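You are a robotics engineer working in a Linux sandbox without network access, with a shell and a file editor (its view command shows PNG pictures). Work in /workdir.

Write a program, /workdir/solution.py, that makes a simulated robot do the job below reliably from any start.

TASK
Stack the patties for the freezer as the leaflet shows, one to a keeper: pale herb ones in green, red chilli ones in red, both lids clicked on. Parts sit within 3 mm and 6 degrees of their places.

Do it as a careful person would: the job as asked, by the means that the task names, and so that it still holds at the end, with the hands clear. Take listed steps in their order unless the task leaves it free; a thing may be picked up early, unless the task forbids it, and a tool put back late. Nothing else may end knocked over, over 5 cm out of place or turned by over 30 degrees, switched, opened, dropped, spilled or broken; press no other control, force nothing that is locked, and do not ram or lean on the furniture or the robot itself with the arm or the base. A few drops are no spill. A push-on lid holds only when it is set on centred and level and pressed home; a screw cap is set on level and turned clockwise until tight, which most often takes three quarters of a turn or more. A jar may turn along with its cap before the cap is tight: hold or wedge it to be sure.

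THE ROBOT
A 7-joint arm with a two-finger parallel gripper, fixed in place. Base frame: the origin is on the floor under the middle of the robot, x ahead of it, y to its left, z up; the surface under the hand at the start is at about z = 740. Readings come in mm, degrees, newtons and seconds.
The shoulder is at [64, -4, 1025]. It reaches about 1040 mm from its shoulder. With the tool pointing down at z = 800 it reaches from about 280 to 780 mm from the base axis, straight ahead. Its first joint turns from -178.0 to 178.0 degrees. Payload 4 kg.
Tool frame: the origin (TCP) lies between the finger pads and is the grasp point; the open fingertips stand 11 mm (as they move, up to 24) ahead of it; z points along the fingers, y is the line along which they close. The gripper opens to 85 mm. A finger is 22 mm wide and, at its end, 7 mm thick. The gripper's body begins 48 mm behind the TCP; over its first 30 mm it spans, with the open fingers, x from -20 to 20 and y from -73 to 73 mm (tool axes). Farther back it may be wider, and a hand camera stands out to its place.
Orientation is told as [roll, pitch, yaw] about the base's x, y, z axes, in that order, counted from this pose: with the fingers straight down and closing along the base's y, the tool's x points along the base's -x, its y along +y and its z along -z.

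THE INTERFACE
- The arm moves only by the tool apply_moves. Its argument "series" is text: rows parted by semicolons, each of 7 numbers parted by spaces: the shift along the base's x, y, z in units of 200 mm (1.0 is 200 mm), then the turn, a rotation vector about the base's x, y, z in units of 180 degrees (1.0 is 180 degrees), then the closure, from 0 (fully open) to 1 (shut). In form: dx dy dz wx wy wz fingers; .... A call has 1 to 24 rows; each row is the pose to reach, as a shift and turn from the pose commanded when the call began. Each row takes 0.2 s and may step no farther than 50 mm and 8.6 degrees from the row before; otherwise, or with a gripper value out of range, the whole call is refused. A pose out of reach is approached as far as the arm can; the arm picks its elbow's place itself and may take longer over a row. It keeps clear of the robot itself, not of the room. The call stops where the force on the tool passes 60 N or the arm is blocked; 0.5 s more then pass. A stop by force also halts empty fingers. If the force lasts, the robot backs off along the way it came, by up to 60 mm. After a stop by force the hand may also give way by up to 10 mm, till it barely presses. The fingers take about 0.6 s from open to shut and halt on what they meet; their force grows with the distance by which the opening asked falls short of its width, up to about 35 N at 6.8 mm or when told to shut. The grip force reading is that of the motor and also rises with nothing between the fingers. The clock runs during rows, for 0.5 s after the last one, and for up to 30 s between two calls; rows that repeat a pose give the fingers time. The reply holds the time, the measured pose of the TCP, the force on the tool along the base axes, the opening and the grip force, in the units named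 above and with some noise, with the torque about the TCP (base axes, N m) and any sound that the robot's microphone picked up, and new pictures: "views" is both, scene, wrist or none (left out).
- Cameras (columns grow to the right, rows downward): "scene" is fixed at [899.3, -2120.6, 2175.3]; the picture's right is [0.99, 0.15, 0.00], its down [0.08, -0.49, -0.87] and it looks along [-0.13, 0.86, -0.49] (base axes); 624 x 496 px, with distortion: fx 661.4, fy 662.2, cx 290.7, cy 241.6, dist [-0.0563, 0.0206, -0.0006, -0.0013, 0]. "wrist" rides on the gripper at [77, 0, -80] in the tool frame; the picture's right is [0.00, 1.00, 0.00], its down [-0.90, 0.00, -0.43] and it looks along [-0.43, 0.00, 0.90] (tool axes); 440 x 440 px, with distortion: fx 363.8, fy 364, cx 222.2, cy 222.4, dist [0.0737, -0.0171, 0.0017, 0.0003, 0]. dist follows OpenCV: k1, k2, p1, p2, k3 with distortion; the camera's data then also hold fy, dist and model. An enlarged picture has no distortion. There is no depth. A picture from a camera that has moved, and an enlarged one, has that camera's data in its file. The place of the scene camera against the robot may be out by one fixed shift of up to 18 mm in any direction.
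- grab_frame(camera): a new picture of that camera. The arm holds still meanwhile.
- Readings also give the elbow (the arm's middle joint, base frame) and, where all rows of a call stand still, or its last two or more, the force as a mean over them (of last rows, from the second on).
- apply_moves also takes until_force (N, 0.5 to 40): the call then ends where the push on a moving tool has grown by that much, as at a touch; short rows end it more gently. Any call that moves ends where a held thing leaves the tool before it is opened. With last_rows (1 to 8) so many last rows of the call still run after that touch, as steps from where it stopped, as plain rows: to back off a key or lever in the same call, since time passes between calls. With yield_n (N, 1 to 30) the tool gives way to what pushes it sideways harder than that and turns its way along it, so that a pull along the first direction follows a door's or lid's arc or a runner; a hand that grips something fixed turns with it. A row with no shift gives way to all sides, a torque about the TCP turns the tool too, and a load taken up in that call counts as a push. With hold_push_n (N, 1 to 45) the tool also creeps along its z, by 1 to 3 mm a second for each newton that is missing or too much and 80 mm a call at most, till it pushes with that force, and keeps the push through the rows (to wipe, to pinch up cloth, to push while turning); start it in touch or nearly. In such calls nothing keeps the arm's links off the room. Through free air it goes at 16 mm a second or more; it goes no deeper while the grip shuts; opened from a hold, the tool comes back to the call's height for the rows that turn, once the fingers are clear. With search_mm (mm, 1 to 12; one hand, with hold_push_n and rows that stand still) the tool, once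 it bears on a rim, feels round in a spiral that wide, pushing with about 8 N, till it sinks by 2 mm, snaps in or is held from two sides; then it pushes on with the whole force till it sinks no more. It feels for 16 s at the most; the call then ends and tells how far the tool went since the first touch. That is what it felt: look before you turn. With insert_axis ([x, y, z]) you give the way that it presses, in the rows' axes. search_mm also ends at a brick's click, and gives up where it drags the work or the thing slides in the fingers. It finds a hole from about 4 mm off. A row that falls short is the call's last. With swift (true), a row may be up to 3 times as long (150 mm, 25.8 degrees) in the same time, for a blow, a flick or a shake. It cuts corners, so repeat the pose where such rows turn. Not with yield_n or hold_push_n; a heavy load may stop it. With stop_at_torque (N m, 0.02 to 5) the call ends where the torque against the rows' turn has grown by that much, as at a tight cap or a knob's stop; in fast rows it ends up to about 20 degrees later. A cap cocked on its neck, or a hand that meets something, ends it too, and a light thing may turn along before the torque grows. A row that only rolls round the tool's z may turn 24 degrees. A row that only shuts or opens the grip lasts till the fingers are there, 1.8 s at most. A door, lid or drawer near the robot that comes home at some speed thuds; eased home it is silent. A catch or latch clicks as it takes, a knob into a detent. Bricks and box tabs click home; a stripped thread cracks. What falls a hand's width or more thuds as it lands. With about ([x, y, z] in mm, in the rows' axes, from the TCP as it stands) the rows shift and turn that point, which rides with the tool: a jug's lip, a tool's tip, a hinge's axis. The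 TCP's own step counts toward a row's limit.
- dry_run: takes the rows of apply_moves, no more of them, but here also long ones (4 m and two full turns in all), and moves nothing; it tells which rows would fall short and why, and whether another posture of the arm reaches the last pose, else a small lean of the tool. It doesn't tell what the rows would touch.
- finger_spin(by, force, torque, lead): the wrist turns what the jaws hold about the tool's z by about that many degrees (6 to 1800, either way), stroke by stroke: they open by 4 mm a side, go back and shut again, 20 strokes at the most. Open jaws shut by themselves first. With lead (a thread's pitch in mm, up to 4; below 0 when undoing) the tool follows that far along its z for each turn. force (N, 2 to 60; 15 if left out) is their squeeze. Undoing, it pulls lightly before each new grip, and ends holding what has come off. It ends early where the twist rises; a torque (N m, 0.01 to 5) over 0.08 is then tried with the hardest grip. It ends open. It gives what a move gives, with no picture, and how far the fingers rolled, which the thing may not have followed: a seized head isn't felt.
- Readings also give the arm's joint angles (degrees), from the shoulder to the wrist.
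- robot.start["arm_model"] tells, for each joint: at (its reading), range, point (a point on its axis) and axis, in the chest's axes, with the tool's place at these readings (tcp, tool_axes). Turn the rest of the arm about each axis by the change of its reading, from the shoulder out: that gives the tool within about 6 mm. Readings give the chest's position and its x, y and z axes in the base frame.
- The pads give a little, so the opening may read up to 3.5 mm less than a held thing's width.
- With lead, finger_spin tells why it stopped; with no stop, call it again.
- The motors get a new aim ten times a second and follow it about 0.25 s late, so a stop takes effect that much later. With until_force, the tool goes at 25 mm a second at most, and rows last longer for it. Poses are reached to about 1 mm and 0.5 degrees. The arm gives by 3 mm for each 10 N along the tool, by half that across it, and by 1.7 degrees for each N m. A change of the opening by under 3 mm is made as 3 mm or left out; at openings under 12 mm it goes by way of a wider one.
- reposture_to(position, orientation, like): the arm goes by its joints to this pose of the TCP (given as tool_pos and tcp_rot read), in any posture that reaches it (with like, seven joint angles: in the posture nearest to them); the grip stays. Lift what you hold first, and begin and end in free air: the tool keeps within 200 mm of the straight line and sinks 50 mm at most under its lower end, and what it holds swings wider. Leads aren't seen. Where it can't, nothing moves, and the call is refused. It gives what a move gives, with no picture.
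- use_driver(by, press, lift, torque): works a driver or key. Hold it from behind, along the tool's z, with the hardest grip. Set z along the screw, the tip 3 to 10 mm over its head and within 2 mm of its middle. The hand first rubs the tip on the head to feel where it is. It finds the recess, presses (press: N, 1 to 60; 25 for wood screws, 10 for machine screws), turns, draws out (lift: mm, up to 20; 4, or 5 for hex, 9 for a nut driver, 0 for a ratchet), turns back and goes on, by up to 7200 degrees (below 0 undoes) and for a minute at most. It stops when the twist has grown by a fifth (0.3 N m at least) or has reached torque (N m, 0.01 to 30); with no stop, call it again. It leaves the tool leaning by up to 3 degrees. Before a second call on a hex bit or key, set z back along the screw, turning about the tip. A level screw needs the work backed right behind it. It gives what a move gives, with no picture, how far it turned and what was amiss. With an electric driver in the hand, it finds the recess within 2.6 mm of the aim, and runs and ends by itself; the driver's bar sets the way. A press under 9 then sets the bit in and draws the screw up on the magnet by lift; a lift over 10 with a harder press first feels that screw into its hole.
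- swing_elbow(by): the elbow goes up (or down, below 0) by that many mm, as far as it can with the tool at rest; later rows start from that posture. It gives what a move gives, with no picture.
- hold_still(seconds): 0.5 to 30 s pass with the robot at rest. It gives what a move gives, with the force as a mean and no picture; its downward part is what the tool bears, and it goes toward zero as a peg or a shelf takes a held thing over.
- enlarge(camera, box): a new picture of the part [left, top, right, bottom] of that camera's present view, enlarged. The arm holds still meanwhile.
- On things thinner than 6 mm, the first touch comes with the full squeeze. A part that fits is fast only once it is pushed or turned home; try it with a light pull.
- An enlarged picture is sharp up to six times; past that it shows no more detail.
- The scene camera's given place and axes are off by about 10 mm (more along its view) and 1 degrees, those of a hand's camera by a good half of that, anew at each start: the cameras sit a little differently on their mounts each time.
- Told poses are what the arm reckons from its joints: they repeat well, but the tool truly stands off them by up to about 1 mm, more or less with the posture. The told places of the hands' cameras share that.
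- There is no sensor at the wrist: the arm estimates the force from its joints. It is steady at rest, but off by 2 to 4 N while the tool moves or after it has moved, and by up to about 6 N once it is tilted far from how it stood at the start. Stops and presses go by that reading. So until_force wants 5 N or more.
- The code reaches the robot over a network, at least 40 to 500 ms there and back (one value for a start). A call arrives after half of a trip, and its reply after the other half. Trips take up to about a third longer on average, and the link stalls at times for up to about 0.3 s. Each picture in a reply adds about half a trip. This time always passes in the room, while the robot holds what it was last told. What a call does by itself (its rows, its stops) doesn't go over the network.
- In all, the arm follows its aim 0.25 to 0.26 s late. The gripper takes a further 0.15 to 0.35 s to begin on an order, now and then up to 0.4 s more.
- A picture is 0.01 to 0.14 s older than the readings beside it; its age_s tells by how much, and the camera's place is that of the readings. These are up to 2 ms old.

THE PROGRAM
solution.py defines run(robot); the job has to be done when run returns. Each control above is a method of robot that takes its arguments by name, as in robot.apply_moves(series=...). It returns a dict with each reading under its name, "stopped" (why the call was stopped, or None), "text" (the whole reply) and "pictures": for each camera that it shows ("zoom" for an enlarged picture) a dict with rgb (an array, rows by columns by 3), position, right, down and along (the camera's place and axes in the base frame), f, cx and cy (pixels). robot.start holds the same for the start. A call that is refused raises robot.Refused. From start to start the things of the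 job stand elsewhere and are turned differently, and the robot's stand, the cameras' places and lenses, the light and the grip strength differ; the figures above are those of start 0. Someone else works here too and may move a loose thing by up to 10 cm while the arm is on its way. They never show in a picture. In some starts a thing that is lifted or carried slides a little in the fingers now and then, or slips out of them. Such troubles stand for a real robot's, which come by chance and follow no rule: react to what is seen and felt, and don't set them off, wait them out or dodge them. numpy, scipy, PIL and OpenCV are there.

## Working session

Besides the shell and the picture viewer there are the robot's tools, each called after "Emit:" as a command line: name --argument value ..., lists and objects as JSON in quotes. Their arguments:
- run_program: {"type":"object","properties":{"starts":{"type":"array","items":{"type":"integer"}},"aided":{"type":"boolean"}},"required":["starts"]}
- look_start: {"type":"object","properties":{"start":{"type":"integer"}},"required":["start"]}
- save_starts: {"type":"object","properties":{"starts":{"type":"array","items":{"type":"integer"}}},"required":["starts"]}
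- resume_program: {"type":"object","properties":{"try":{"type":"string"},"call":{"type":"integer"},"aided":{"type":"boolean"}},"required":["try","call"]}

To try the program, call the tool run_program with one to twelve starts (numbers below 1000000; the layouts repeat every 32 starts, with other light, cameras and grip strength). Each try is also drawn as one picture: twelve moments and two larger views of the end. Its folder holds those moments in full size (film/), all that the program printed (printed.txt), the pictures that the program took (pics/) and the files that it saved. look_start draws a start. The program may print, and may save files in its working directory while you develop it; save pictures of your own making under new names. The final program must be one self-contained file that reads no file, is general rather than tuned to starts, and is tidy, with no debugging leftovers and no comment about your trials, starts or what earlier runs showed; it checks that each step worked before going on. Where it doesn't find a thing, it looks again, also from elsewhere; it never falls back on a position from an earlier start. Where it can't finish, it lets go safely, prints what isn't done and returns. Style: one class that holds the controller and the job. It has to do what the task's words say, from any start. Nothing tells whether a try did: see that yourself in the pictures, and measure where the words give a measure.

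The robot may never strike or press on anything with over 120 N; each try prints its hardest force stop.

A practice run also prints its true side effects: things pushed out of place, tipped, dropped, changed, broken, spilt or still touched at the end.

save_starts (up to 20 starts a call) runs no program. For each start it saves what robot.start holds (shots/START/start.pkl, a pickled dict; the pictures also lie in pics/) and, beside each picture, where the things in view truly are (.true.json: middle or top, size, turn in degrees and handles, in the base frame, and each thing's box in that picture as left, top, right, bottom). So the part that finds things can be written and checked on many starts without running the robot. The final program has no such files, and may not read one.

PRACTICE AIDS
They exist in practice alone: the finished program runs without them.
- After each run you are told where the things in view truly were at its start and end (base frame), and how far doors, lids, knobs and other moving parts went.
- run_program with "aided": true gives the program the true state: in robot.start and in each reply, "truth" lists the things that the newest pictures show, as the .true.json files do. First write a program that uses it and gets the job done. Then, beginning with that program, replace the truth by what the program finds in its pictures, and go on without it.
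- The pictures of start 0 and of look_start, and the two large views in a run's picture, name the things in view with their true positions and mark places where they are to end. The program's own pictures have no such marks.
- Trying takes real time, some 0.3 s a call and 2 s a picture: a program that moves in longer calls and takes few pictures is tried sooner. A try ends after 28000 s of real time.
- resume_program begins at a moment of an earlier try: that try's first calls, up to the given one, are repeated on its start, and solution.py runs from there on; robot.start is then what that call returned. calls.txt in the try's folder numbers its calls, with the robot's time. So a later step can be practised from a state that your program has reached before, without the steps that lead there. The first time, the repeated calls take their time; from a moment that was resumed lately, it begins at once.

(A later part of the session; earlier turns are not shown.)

View /tmp/s.png

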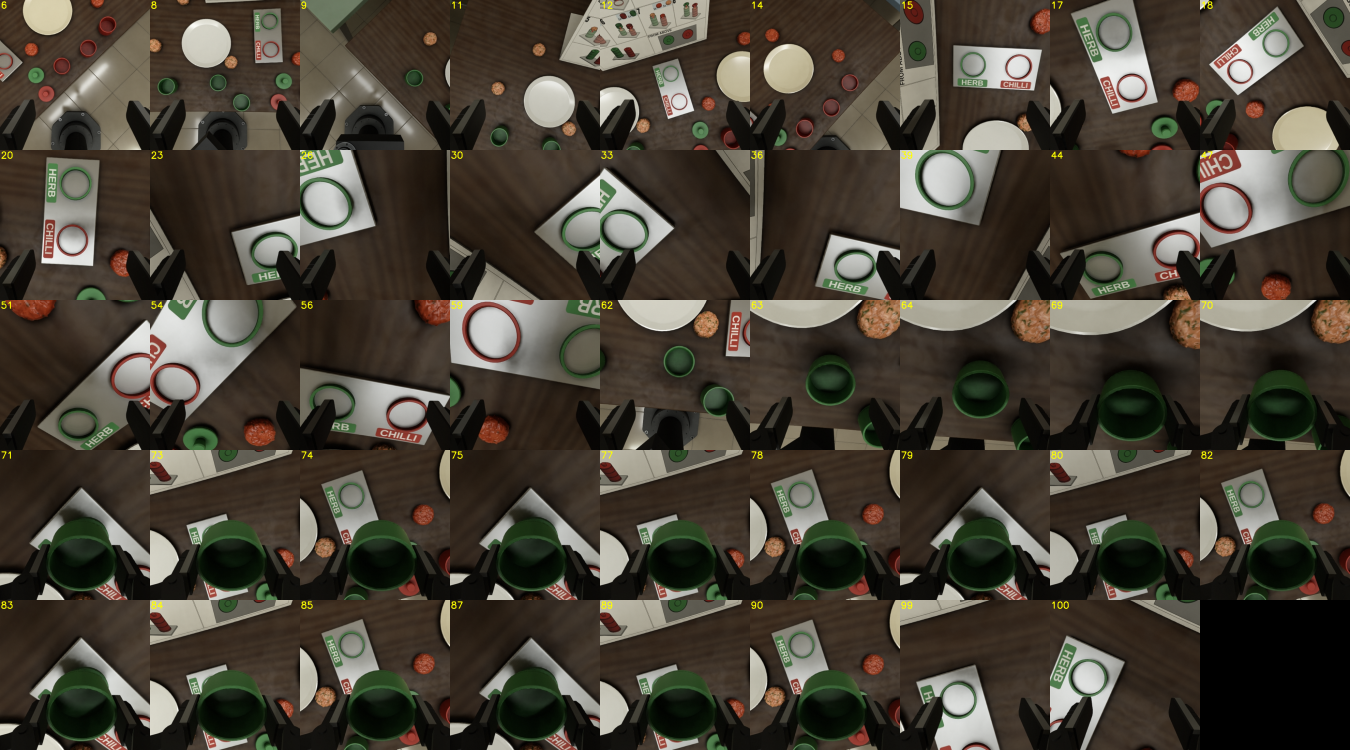

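```bash
cd /workdir && wc -l src/*.py && cat src/b_robot.py
```

```text
  460 src/a_vision.py
  822 src/b_robot.py
 1282 total


# ---------------------------------------------------------------- the hand and the arm

SHOULDER = np.array([60.0, 0.0, 1025.0])
UPPER_ARM, FOREARM, HAND_LENGTH = 421.0, 314.0, 312.0  # the last from the wrist to the TCP
DOWNWARD = Rotation.from_matrix(np.diag([-1.0, 1.0, -1.0]))  # the tool's axes at zero roll, pitch and yaw
SURVEY_HEIGHT = 1120.0
HEADROOM = 18.0  # under a travelling hand; a load may slide down in the fingers
STATIONS = ([(400, angle) for angle in range(-45, 91, 45)] + [(540, angle) for angle in range(66, -90, -22)]
            + [(670, angle) for angle in range(-77, 100, 22)])  # radius and bearing, to look for the holder from
TURNS = (0, 17, -17, 34, -34, 51, -51, 68, -68, 85, -85)  # of the hand about the vertical, from facing outward
LEANS = np.arange(-30, 69, 2)  # of the fingers, from straight down toward the camera's side
OVERTURNED = 45  # a thing that slants more is stood up before it is used

# opening: to go round the thing; width: between the pads; depth: how far down they hold it.
GRIPS = {
    "keeper": Record(opening=74.0, width=60.0, depth=20.0, squeeze=55.0),
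    "patty": Record(opening=63.0, width=50.0, depth=10.5, squeeze=50.1),
    "lid": Record(opening=42.0, width=21.0, depth=13.0, squeeze=0.0),
}
NESTING = 6.0  # how deep a keeper's foot or a lid's plug goes into the rim below
PATTY_DEPTH = 8.0  # how far a patty's top lies under its keeper's rim
STEPS = ("keeper", "patty") * 3 + ("lid",)


def bearing(place):
    return np.degrees(np.arctan2(place[1], place[0] - SHOULDER[0]))


def polar(radius, angle, height):
    return SHOULDER * [1, 1, 0] + radius * direction(angle) + height * UP


def spin(angle):
    return Rotation.from_euler("z", angle, degrees=True)


def attitude(heading, lean=0.0):
    """The tool's axes with the camera on the side of heading and the fingers leaning that way."""
    return spin(heading + 180) * Rotation.from_euler("y", lean, degrees=True) * DOWNWARD


def reachable(position, axes):
    """Whether the arm takes this pose with its elbow up and no joint near its end."""
    fingers = axes.apply(UP)
    wrist = position - HAND_LENGTH * fingers - SHOULDER
    span = np.linalg.norm(wrist)
    if not 275 < span < 712 or np.hypot(*wrist[:2]) < 190:
        return False
    dip = np.arccos((span ** 2 + FOREARM ** 2 - UPPER_ARM ** 2) / (2 * span * FOREARM))
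    forearm = Rotation.from_rotvec(dip * unit(np.cross(UP, wrist))).apply(wrist / span)
    return forearm @ fingers > np.cos(np.radians(112))


def fingertip(opening):
    """How far the fingertips stand ahead of the TCP."""
    return np.interp(opening, [20, 40, 50, 60, 70, 85], [24, 22.4, 20.8, 19, 16.2, 11])


def finger_points(opening, spare=0.0):
    """Points on the two fingers, in the tool's frame."""
    section = np.array([(0, 0), (7, 0), (0, -18), (9, -18), (0, -37), (15, -37), (0, -55), (28, -55)])
    return [np.array([(x, side * (opening / 2 + y), fingertip(opening) + z + spare)
                      for x in (-11 - spare, 0, 11 + spare) for y, z in section]) for side in (-1, 1)]


def hand_points(opening):
    """Points on the fingers, the gripper's body, the camera and the wrist, in the tool's frame."""
    body = np.mgrid[-20:20:2j, -73:73:9j, -48:-48:1j].reshape(3, -1).T
    camera = np.mgrid[40:105:4j, -28:28:3j, -52:-52:1j].reshape(3, -1).T
    wrist = [48 * direction(np.arange(0, 360, 30)) - UP * back for back in (78, 130, 190, 250, 310)]
    return np.concatenate(finger_points(opening) + [body, camera] + wrist)


def grip_for(thing):
    """A lid is taken by its knob, but by its edge, like a keeper, when it lies overturned."""
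    return GRIPS["keeper" if thing.kind == "lid" and slant(thing.axis) > OVERTURNED else thing.kind]


def grasp_pose(thing, turn, lean):
    """The tool's pose for taking a thing with the hand turned and leaning so."""
    grip, axes = grip_for(thing), attitude(bearing(thing.top) + turn, lean)
    if slant(thing.axis) > OVERTURNED:
        _, start, end = max(SHAPES[thing.kind].blocks)
        return thing.top - thing.axis * (start + end) / 2 - axes.apply([0, 0, fingertip(grip.width) - 9]), axes
    slope = axes.inv().apply(thing.axis)[0]
    depth = grip.depth - (0 if thing.kind == "patty" else (11 - 7 * abs(slope)) * abs(slope))
    return thing.top - thing.axis * depth - axes.apply([-7 * slope, 0, fingertip(grip.width)]), axes


def best_lean(axis):
    """The hand's lean that brings an axis, given in the tool's frame, nearest to upright; also the slant left."""
    lean = LEANS[(direction(LEANS) @ [-axis[2], axis[0], 0]).argmax()]
    return lean, slant(attitude(0, lean).apply(axis))


def name(kind, colour):
    return f"{'herb' if colour == 'green' else 'chilli'} patty" if kind == "patty" else f"{colour} {kind}"


class PattyStacker:
    """The robot's controller and the job. A step that goes wrong raises RuntimeError."""

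    def __init__(self, robot):
        self.robot = robot
        self.reply = robot.start
        self.opening = 85.0
        self.mount = np.zeros(6)
        self.gains = np.ones(3)
        self.leaflet = None
        self.stacks = {}  # by colour: the middle of the uppermost rim
        self.rings = {}  # by colour: the middle of the holder's ring
        self.done = {colour: 0 for colour in COLOURS}
        self.plates = []
        self.things = []  # loose keepers, patties and lids
        self.spots = []  # places that are known to be on the table
        self.mishap = None  # where the hand was when something last went wrong
        self.held = None  # the thing in the hand, its pose in the tool's frame
        self.snapped = False  # whether the lid last taken has been heard to click

    # ------------------------------------------------------------ moving

    @property
    def position(self):
        return np.array(self.reply["tool_pos"], float)

    @property
    def axes(self):
        return Rotation.from_euler("xyz", self.reply["tcp_rot"], degrees=True) * DOWNWARD

    def send(self, rows, **options):
        """One call; each row is a shift and a turn from the pose last commanded."""
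        series = ";".join(" ".join(f"{value:.6f}" for value in (*shift / 200, *turn / 180, 1 - self.opening / 85))
                          for shift, turn in rows)
        self.reply = self.robot.apply_moves(series=series, **options)
        self.snapped |= "snap" in self.reply["text"]
        stopped = self.reply["stopped"]
        if stopped and "left the tool" in stopped:
            if self.held:
                self.held = None
                raise RuntimeError("it slipped out of the fingers")
        elif stopped and "until_force" not in options:
            raise RuntimeError(f"the arm stopped: {stopped}")

    def follow(self, poses, look=False):
        """Move through these poses, more gently with a load; with look, end with a picture."""
        stride, swing = (30, 6) if self.held else (45, 8)
        steps = [(self.position, self.axes)]
        for position, axes in poses:
            start, start_axes = steps[-1]
            turn = (axes * start_axes.inv()).as_rotvec(degrees=True)
            count = int(max(np.linalg.norm(position - start) / stride, np.linalg.norm(turn) / swing)) + 1
            steps += [(start + (position - start) * share,
                       Rotation.from_rotvec(turn * share, degrees=True) * start_axes)
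                      for share in np.arange(1, count + 1) / count]
        steps = steps[1:] + steps[-1:] * (2 if look else 1)
        while steps:
            batch, steps = steps[:18], steps[18:]
            self.send([(position - self.position, (axes * self.axes.inv()).as_rotvec(degrees=True))
                       for position, axes in batch], **({"views": "wrist"} if look and not steps else {}))
            if np.linalg.norm(batch[-1][0] - self.position) > 4:
                raise RuntimeError("the arm fell short of its aim")
        return self.view() if look else None

    def go(self, position, axes=None, look=False):
        return self.follow([(position, self.axes if axes is None else axes)], look)

    def settle(self, position, axes):
        """Go to a pose, and again until the joints' friction leaves next to nothing of the way."""
        for _ in range(6):
            self.go(position, axes)
            if apart(self.position, position) < 0.35:
                return

    def rise(self, height, look=False):
        """Go straight up, as far as the arm reaches."""
        while height > 5 and not reachable(self.position + height * UP, self.axes):
            height -= 5
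        return self.go(self.position + height * UP, look=look)

    def feel_down(self, depth, stride=4.0, force=7):
        """Go down by depth or until something is touched; tells whether it was."""
        count = int(max(depth, 0) / stride) + 1
        self.send([(-UP * depth * row / count, np.zeros(3)) for row in range(1, count + 1)], until_force=force)
        return bool(self.reply["stopped"])

    def set_fingers(self, opening):
        self.opening = opening
        self.send([(np.zeros(3), np.zeros(3))])

    def unwind(self, angle):
        """Take the empty hand up and in at this bearing, with the elbow up and the wrist untwisted."""
        with suppress(RuntimeError):
            self.rise(SURVEY_HEIGHT - self.position[2])
        self.reply = self.robot.reposture_to(
            position=polar(400, angle, SURVEY_HEIGHT).tolist(), like=[angle, 10, 0, 80, 0, 90, 0],
            orientation=(attitude(angle) * DOWNWARD.inv()).as_euler("xyz", degrees=True).tolist())

    def travel(self, position, axes, look=False):
        """Go there round the robot's column, no higher than it takes to clear what is on the table."""
        joints = self.reply["joint angles"]
        if not self.held and (abs(joints[2]) > 65 or abs(joints[4]) > 80):
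            self.unwind(bearing(self.position))
        start, shares = self.position, np.linspace(0, 1, 25)
        angles = np.linspace(bearing(start), bearing(position), len(shares))
        ends = Rotation.concatenate([spin(-angles[0]) * self.axes, spin(-angles[-1]) * axes])
        turns = [np.degrees(np.arctan2(side[0], -side[1])) for side in ends.apply([0, 1, 0])]
        leaning = Slerp([0, 1], Rotation.concatenate([spin(-turn) * end for turn, end in zip(turns, ends)]))
        headings = angles + np.interp(shares, [0, 1], turns)
        attitudes = [spin(heading) * leaning(share) for heading, share in zip(headings, shares)]
        radii = np.linspace(apart(start, SHOULDER), apart(position, SHOULDER), len(shares))
        routes = []
        for detour in (0, 50, 100, 160, 230):
            bend = detour * np.minimum(1, 1.3 * np.sin(np.pi * shares))
            path = np.array([polar(*place) for place in
                             zip(radii - bend, angles, np.linspace(start[2], position[2], len(shares)))])
            gaps = [self.clearance(place, turn, 12, floor=TABLE + 36) for place, turn in zip(path, attitudes)]
            needed = path[:, 2] + np.maximum(HEADROOM - np.array(gaps), 0)
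            path[:, 2] = (needed[None] - 0.5 * np.maximum(apart(path[:, None], path[None]) - 30, 0)).max(1)
            for place, turn, least in zip(path, attitudes, needed):
                while place[2] > least and not reachable(place, turn):
                    place[2] = max(place[2] - 10, least)
            blocked = sum(not reachable(place, turn) for place, turn in zip(path, attitudes))
            over = self.held and any(apart(path, rim).min() < 55
                                     for colour, rim in self.stacks.items() if colour != self.held.colour)
            routes.append((300 * blocked + 60 * bool(over) + path[:, 2].max() + 0.1 * detour, path))
        path = min(routes, key=lambda route: route[0])[1]
        poses = [(path[0], attitudes[0])]
        for pose in zip(path[1:-1], attitudes[1:-1]):
            if np.linalg.norm(pose[0] - poses[-1][0]) > 20 or (pose[1] * poses[-1][1].inv()).magnitude() > 0.08:
                poses.append(pose)
        return self.follow(poses + [(path[-1], axes), (position, axes)], look)

    # ------------------------------------------------------------ what stands where

    def on_holder(self, points, margin):
        if not self.stacks:
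            return np.zeros(np.shape(points)[:-1], bool)
        green, red = (self.stacks[colour] * [1, 1, 0] for colour in COLOURS)
        along, offset = unit(red - green), points - (green + red) / 2
        return ((abs(offset @ along) < HOLDER.length / 2 + margin)
                & (abs(offset @ np.cross(UP, along) + HOLDER.ring_offset) < HOLDER.width / 2 + margin))

    def support(self, place):
        """The height of the surface on which a thing there stands."""
        for plate in self.plates:
            if apart(place, plate.top) < SHAPES["plate"].radius:
                return TABLE + np.interp(apart(place, plate.top), [54, 90], [5, 11])
        return HOLDER.top if self.on_holder(place, 0) else TABLE

    def skyline(self, points, margin, ignore=None):
        """For each point, the height of the tallest thing within margin of it."""
        heights = [np.where(self.on_holder(points, margin), HOLDER.top, TABLE)]
        for plate in self.plates:
            distance = apart(points, plate.top)
            heights.append((TABLE + np.interp(distance + margin, [72, 93], [5, 13]))
                           * (distance < SHAPES["plate"].radius + margin))
        for colour, rim in self.stacks.items():
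            lid = SHAPES["lid"].height - NESTING if self.done[colour] == len(STEPS) else 0
            heights.append((rim[2] + lid) * (apart(points, rim) < SHAPES["ring"].radius + margin))
        for thing in self.things:
            if thing is not ignore:
                shape, tilt = SHAPES[thing.kind], np.hypot(*thing.axis[:2])
                highest = middle(thing)[2] + shape.height / 2 * abs(thing.axis[2]) + shape.radius * tilt
                heights.append(highest * (apart(points, middle(thing)) < shape.radius + 5 * tilt + margin))
        if self.leaflet:
            offset, room = points - self.leaflet.foot, margin + 15
            back = offset @ direction(self.leaflet.facing) + room
            over = abs(offset @ direction(self.leaflet.facing + 90)) < LEAFLET.width / 2 + room
            heights.append((TABLE + LEAFLET.height * np.clip(back / LEAFLET.depth, 0, 1))
                           * (over & (back < LEAFLET.depth + 2 * room)))
        return np.max(heights, 0)

    def clearance(self, position, axes, margin, opening=None, ignore=None, loaded=True, floor=TABLE):
        """The least gap under the hand and its load in this pose."""
        points = hand_points(opening or max(self.opening, self.reply["grip_width"]))
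        if self.held and loaded:
            shape = SHAPES[self.held.kind]
            points = np.concatenate([points, cylinder(self.held.top, self.held.axis, shape.radius, shape.height)])
< truncated lines 285-531 >
...ach(kind, colour)
        grip, self.snapped = grip_for(thing), False
        if kind == "patty":
            self.grip_softly()
        else:
            self.set_fingers(grip.squeeze)
            if abs(self.reply["grip_width"] - grip.width) > 2.5:
                raise RuntimeError("the fingers closed to the wrong width")
        freedom = (5, 5, 0, 0, 0, 0) if slant(thing.axis) < 1 else (4, 4, 2, 8, 8, 8)
        gripped = fit([self.look()], kind, colour, thing.top, thing.axis, freedom)
        if gripped.match < (0.42 if kind == "patty" else 0.55):
            raise RuntimeError("it is not between the fingers")
        self.forget(thing)
        top, axis = self.axes.inv().apply([gripped.top - self.position, gripped.axis])
        self.held = Record(kind=kind, colour=colour, grip=grip, top=top, axis=unit(axis * [1, 0, 1]))
        self.check_held(self.rise(25, look=True))
        tolerated = 4 if kind == "lid" else OVERTURNED  # the fingers do not level a lid by its knob
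        return slant(thing.axis) <= tolerated and self.deliverable(colour, self.held.axis)

    def check_held(self, view):
        """Measure how the thing sits in the fingers now; tells whether it has slid."""
        held = self.held
        if self.reply["grip_width"] < held.grip.width - 4:
            self.held = None
            raise RuntimeError("it has gone from the fingers")
        top, axis = self.position + self.axes.apply(held.top), self.axes.apply(held.axis)
        frame, tilt = self.axes.as_matrix(), 4 if held.kind == "patty" else 14
        still = fit([view], held.kind, held.colour, top, axis, (0.8, 0.5, 1.2, 0, 1, 0), frame)
        slid = max((fit([view], held.kind, held.colour, top - sag * UP, axis, (8, 0.5, 8, 0, tilt, 0), frame)
                    for sag in (0, held.grip.depth - 8)), key=lambda thing: thing.score)
        if max(still.match, slid.match) < 0.55:
            raise RuntimeError("it is no longer held properly")
        if slid.score < (1.7 if held.kind == "patty" else 1.35) * still.score:
            return False
        held.top, held.axis = self.axes.inv().apply([slid.top - self.position, slid.axis])
        return True

    # ------------------------------------------------------------ setting down

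    def carry_pose(self, place, turn):
        """The tool's pose that holds the load level with the middle of its underside at place."""
        axes = attitude(bearing(place) + turn)
        axes = upright(axes.apply(self.held.axis)).inv() * axes
        return place + SHAPES[self.held.kind].height * UP - axes.apply(self.held.top), axes

    def viewpoint(self, rim, turn):
        """Where the load has to be for the camera to see the rim past it."""
        return rim + 22 * UP - 62 * direction(bearing(rim) + turn)

    def plan_delivery(self, rim):
        """The hand's turn at the stack that leaves most room, and the extra height needed to wait there."""
        options = []
        for turn in TURNS:
            seated, waiting = self.carry_pose(rim, turn), self.carry_pose(self.viewpoint(rim, turn), turn)
            if reachable(*seated) and reachable(*waiting) and reachable(seated[0] + 40 * UP, seated[1]):
                lift = max(0, HEADROOM - self.clearance(*waiting, 8))
                room = self.clearance(seated[0] + 22 * UP, seated[1], 12, self.held.grip.opening, loaded=False)
                over = any(0 < apart(other, rim) and apart(other, self.viewpoint(rim, turn)) < 75
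                           for other in self.stacks.values())
                options.append((lift + 10 * max(0, 20 - room) + 15 * over + abs(turn) / 10, turn, lift))
        if not options:
            raise RuntimeError("the stack is out of reach")
        return min(options)[1:]

    def sight_rim(self, view, colour, reach):
        """Measure the uppermost rim of a stack anew; tells how far it has moved, or None if it is not there."""
        rim, kind = self.stacks[colour], "rim" if self.done[colour] else "ring"
        for place in [rim] + candidates(view, kind, colour, rim[2], rim, reach):
            found = fit([view], kind, colour, place)
            if found.seen > 0.45 and found.match > 0.63 and tint_share(view, kind, colour, found.top) > 0.6:
                self.stacks[colour] = np.array([*found.top[:2], rim[2]])
                return apart(found.top, rim)
        return None

    def sight_patty(self, view, colour):
        """The uppermost rim of a stack and the patty inside it, as they fit the picture best."""
        edge = fit([view], "rim", colour, self.stacks[colour])
        return edge, fit([view], "patty", colour, edge.top - PATTY_DEPTH * UP)

    def find_stacks(self):
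        """Look for both stacks from farther off, in case the holder has been moved."""
        for colour in COLOURS:
            if self.done[colour] < len(STEPS):
                self.sight_rim(self.look_at(self.stacks[colour], 300), colour, 130)

    def line_up(self):
        """Bring the load to just above its stack; gives the hand's turn there."""
        colour = self.held.colour
        for _ in range(5):
            turn, lift = self.plan_delivery(self.stacks[colour])
            view = self.travel(*self.carry_pose(self.viewpoint(self.stacks[colour], turn) + lift * UP, turn), look=True)
            self.check_held(view)
            moved = self.sight_rim(view, colour, 50)
            if moved is None:
                self.find_stacks()
            elif moved < 4:
                over = self.stacks[colour]
                self.check_held(self.follow([self.carry_pose(over + (22 + lift) * UP, turn),
                                             self.carry_pose(over + 10 * UP, turn)], look=True))
                return turn
        raise RuntimeError("the stack's rim was not found")

    def underside(self):
        held = self.held
        return self.position + self.axes.apply(held.top - held.axis * SHAPES[held.kind].height)

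    def seat(self):
        """Lower a keeper or lid until it has gone into the rim below."""
        for attempt, nudge in enumerate(((0, 0, 0), (0, 0, 0), (1.2, 0, 0), (-0.6, 1, 0), (-0.6, -1, 0))):
            turn = self.line_up()
            rim = self.stacks[self.held.colour]
            self.settle(*self.carry_pose(rim + nudge + 3 * UP, turn))
            self.feel_down(NESTING + 9, stride=1.0, force=10 if attempt else 6)
            self.check_held(self.look())
            if self.underside()[2] < rim[2] - 2:
                return
            self.rise(20)
        raise RuntimeError("it does not go into the rim")

    def click(self):
        """Press the lid harder and harder until it is heard to snap home; tells whether it did."""
        start, depth = self.position[2], 0.0
        while not self.snapped and depth < 40 and self.reply["contact_force"][2] < 50:
            self.send([(-UP * row, np.zeros(3)) for row in (1.5, 3.0)])
            depth += 3
        self.send([(UP * (depth - (start - self.position[2])), np.zeros(3))])
        return self.snapped

    def lower_patty(self):
        """Dip the patty into its keeper until the fingers, which do not fit inside, are just over the rim."""
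        for _ in range(3):
            turn = self.line_up()
            rim = self.stacks[self.held.colour]
            position, axes = self.carry_pose(rim + 3 * UP, turn)
            self.settle(position, axes)
            lowest = min((position + axes.apply(finger))[:, 2].min() for finger in finger_points(GRIPS["patty"].width))
            self.feel_down(lowest - rim[2] - 1.5, stride=1.5, force=6)
            if not self.check_held(self.look()):
                return
            self.rise(20)

    def release(self):
        opening, self.held = self.held.grip.opening, None
        self.set_fingers(opening)

    def stand_on_table(self):
        """Set the load down on a free spot within easy reach, as nearly upright as the hand can turn it."""
        held, options = self.held, []
        lean, outline = best_lean(held.axis)[0], hull(held)
        for spot in self.spots:
            room = sum(self.skyline(spot, margin) == TABLE for margin in (45, 60, 80))
            for turn in TURNS[::2] if room else ():
                axes = attitude(bearing(spot) + turn, lean)
                position = spot - axes.apply(middle(held)) * [1, 1, 0] - axes.apply(outline)[:, 2].min() * UP
                if (reachable(position, axes) and reachable(position + 80 * UP, axes)
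                        and self.clearance(position, axes, 20, held.grip.opening, loaded=False) > 1):
                    cost = apart(spot, self.position) / 3 + 2 * max(abs(apart(spot, SHOULDER) - 560), 100) + abs(turn)
                    options.append((cost - 150 * room, len(options), position, axes))
        if not options:
            raise RuntimeError("there is no free spot on the table")
        position, axes = min(options)[2:]
        self.travel(position + 25 * UP, axes)
        self.go(position + 6 * UP, axes)
        self.feel_down(5.5 if held.kind == "patty" else 12, stride=1.5, force=6)
        self.mishap = self.position
        self.release()
        self.unwind(bearing(self.position))

    def clear_hand(self):
        """Leave the hand empty and free."""
        self.mishap = self.position
        if self.held:
            try:
                self.stand_on_table()
                return
            except (RuntimeError, self.robot.Refused):
                if self.held:
                    self.feel_down(min(self.clearance(self.position, self.axes, 0) - 1, 90))
        self.held = None
        self.set_fingers(min(self.reply["grip_width"] + 14, 85))
        self.unwind(bearing(self.position))

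    def pinch(self, place, width, turn, force):
        """Close the fingertips to this width at place and open them again, which centres what is between them.

        force is the touch that ends their way down.
        """
        leans = [lean for lean in range(0, 43, 6) if reachable(place + 60 * UP, attitude(bearing(place), lean))]
        axes = attitude(bearing(place) + turn, min(leans, default=42))
        tips = axes.apply(np.concatenate(finger_points(width)))
        position = place - axes.apply([0, 0, fingertip(width)]) * [1, 1, 0] - tips[:, 2].min() * UP
        if reachable(position, axes) and self.clearance(position, axes, 3, 85) > 1:
            self.opening = 85.0
            self.travel(position + 35 * UP, axes)
            if not self.feel_down(35, force=force):
                self.settle(position, axes)
                self.set_fingers(width)
                self.set_fingers(85)
            self.rise(35)

    def centre_patty(self, colour):
        """Pinch just over the rim from three sides, so that a patty caught on it drops in."""
        for turn in (0, 60, -60):
            self.pinch(self.stacks[colour] + 2 * UP, 54, turn, force=5)

    def centre_keeper(self, colour):
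        """Bring the keeper just filled, and its patty, over their ring, or the play at each rim would add up."""
        rim, grip = self.stacks[colour], GRIPS["keeper"]
        edge, patty = self.sight_patty(self.view(), colour)
        if apart(rim, self.rings[colour]) > 4:  # the holder has been moved: go by this keeper from now on
            self.rings[colour] = self.plumb(colour)
        aim = self.rings[colour] - 0.3 * (patty.top - edge.top)
        for turn in (-45, 45):
            self.pinch(np.array([*aim[:2], rim[2] - grip.depth]), grip.squeeze, turn, force=11)

    # ------------------------------------------------------------ the job

    def in_place(self, view, kind, colour):
        """Whether the picture shows such a thing sitting properly on top of its stack."""
        if kind == "patty":
            edge, patty = self.sight_patty(view, colour)
            rim_free = convincing(edge) and tint_share(view, "rim", colour, edge.top) > 0.85
            return rim_free and apart(patty.top, edge.top) < 4 and tint_share(view, kind, colour, patty.top) > 0.4
        top = self.stacks[colour] + (SHAPES[kind].height - NESTING) * UP
        found = fit([view], kind, colour, top, freedom=(2.5, 2.5, 1.5, 0, 0, 0))
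        askew = fit([view], kind, colour, top, freedom=(4, 4, 6, 8, 8, 0))
        if not convincing(found) or askew.score > 1.2 * found.score:
            return False
        if kind == "keeper":
            self.stacks[colour] = np.array([*found.top[:2], top[2]])
        return kind == "keeper" or self.snapped

    def arrived(self, kind, colour):
        """After trouble, look at the stack from above: the thing may have ended up in its place."""
        rim = self.stacks[colour]
        for turn in (0, 40, -40):
            view = self.look_at(rim, 200, turn)
            if self.in_place(view, kind, colour):
                return True
            caught = kind == "patty" and tint_share(view, kind, colour, rim + 15 * UP) > 0.4
            if caught:
                self.centre_patty(colour)
        if caught:
            raise RuntimeError("it is caught in the keeper's mouth")
        return False

    def stack(self, kind, colour):
        """Take such a thing and set it on its stack."""
        for _ in range(5):
            if self.pick(kind, colour):
                break
            self.stand_on_table()
        else:
            raise RuntimeError("no grip on it suits the stack")
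        if kind == "patty":
            self.lower_patty()
        else:
            self.seat()
        if kind == "lid" and not self.click():
            raise RuntimeError("it did not click")
        self.release()
        if not self.in_place(self.rise(65, look=True), kind, colour):
            raise RuntimeError("it does not sit properly")

    def add(self, kind, colour):
        """Put one more thing on a stack, trying again where it fails."""
        for attempt in range(10):
            try:
                if attempt:
                    self.clear_hand()
                if not (attempt and self.arrived(kind, colour)):
                    self.stack(kind, colour)
                if kind == "patty":
                    self.centre_keeper(colour)
                return
            except (RuntimeError, self.robot.Refused) as trouble:
                print(f"{name(kind, colour)}: {trouble}")
        raise RuntimeError(f"gave up on the {name(kind, colour)}")

    def work(self):
        try:
            self.survey()
            for kind in STEPS:
                for colour in COLOURS:
                    self.add(kind, colour)
                    self.done[colour] += 1
            print("Both stacks are filled and closed.")
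        except (RuntimeError, LookupError, self.robot.Refused) as trouble:
            missing = [name(kind, colour) for colour in COLOURS for kind in STEPS[self.done[colour]:]]
            print(f"Stopped: {trouble}. Not stacked: {', '.join(missing)}.")
        with suppress(RuntimeError, self.robot.Refused):
            self.clear_hand()


def run(robot):
    PattyStacker(robot).work()
```

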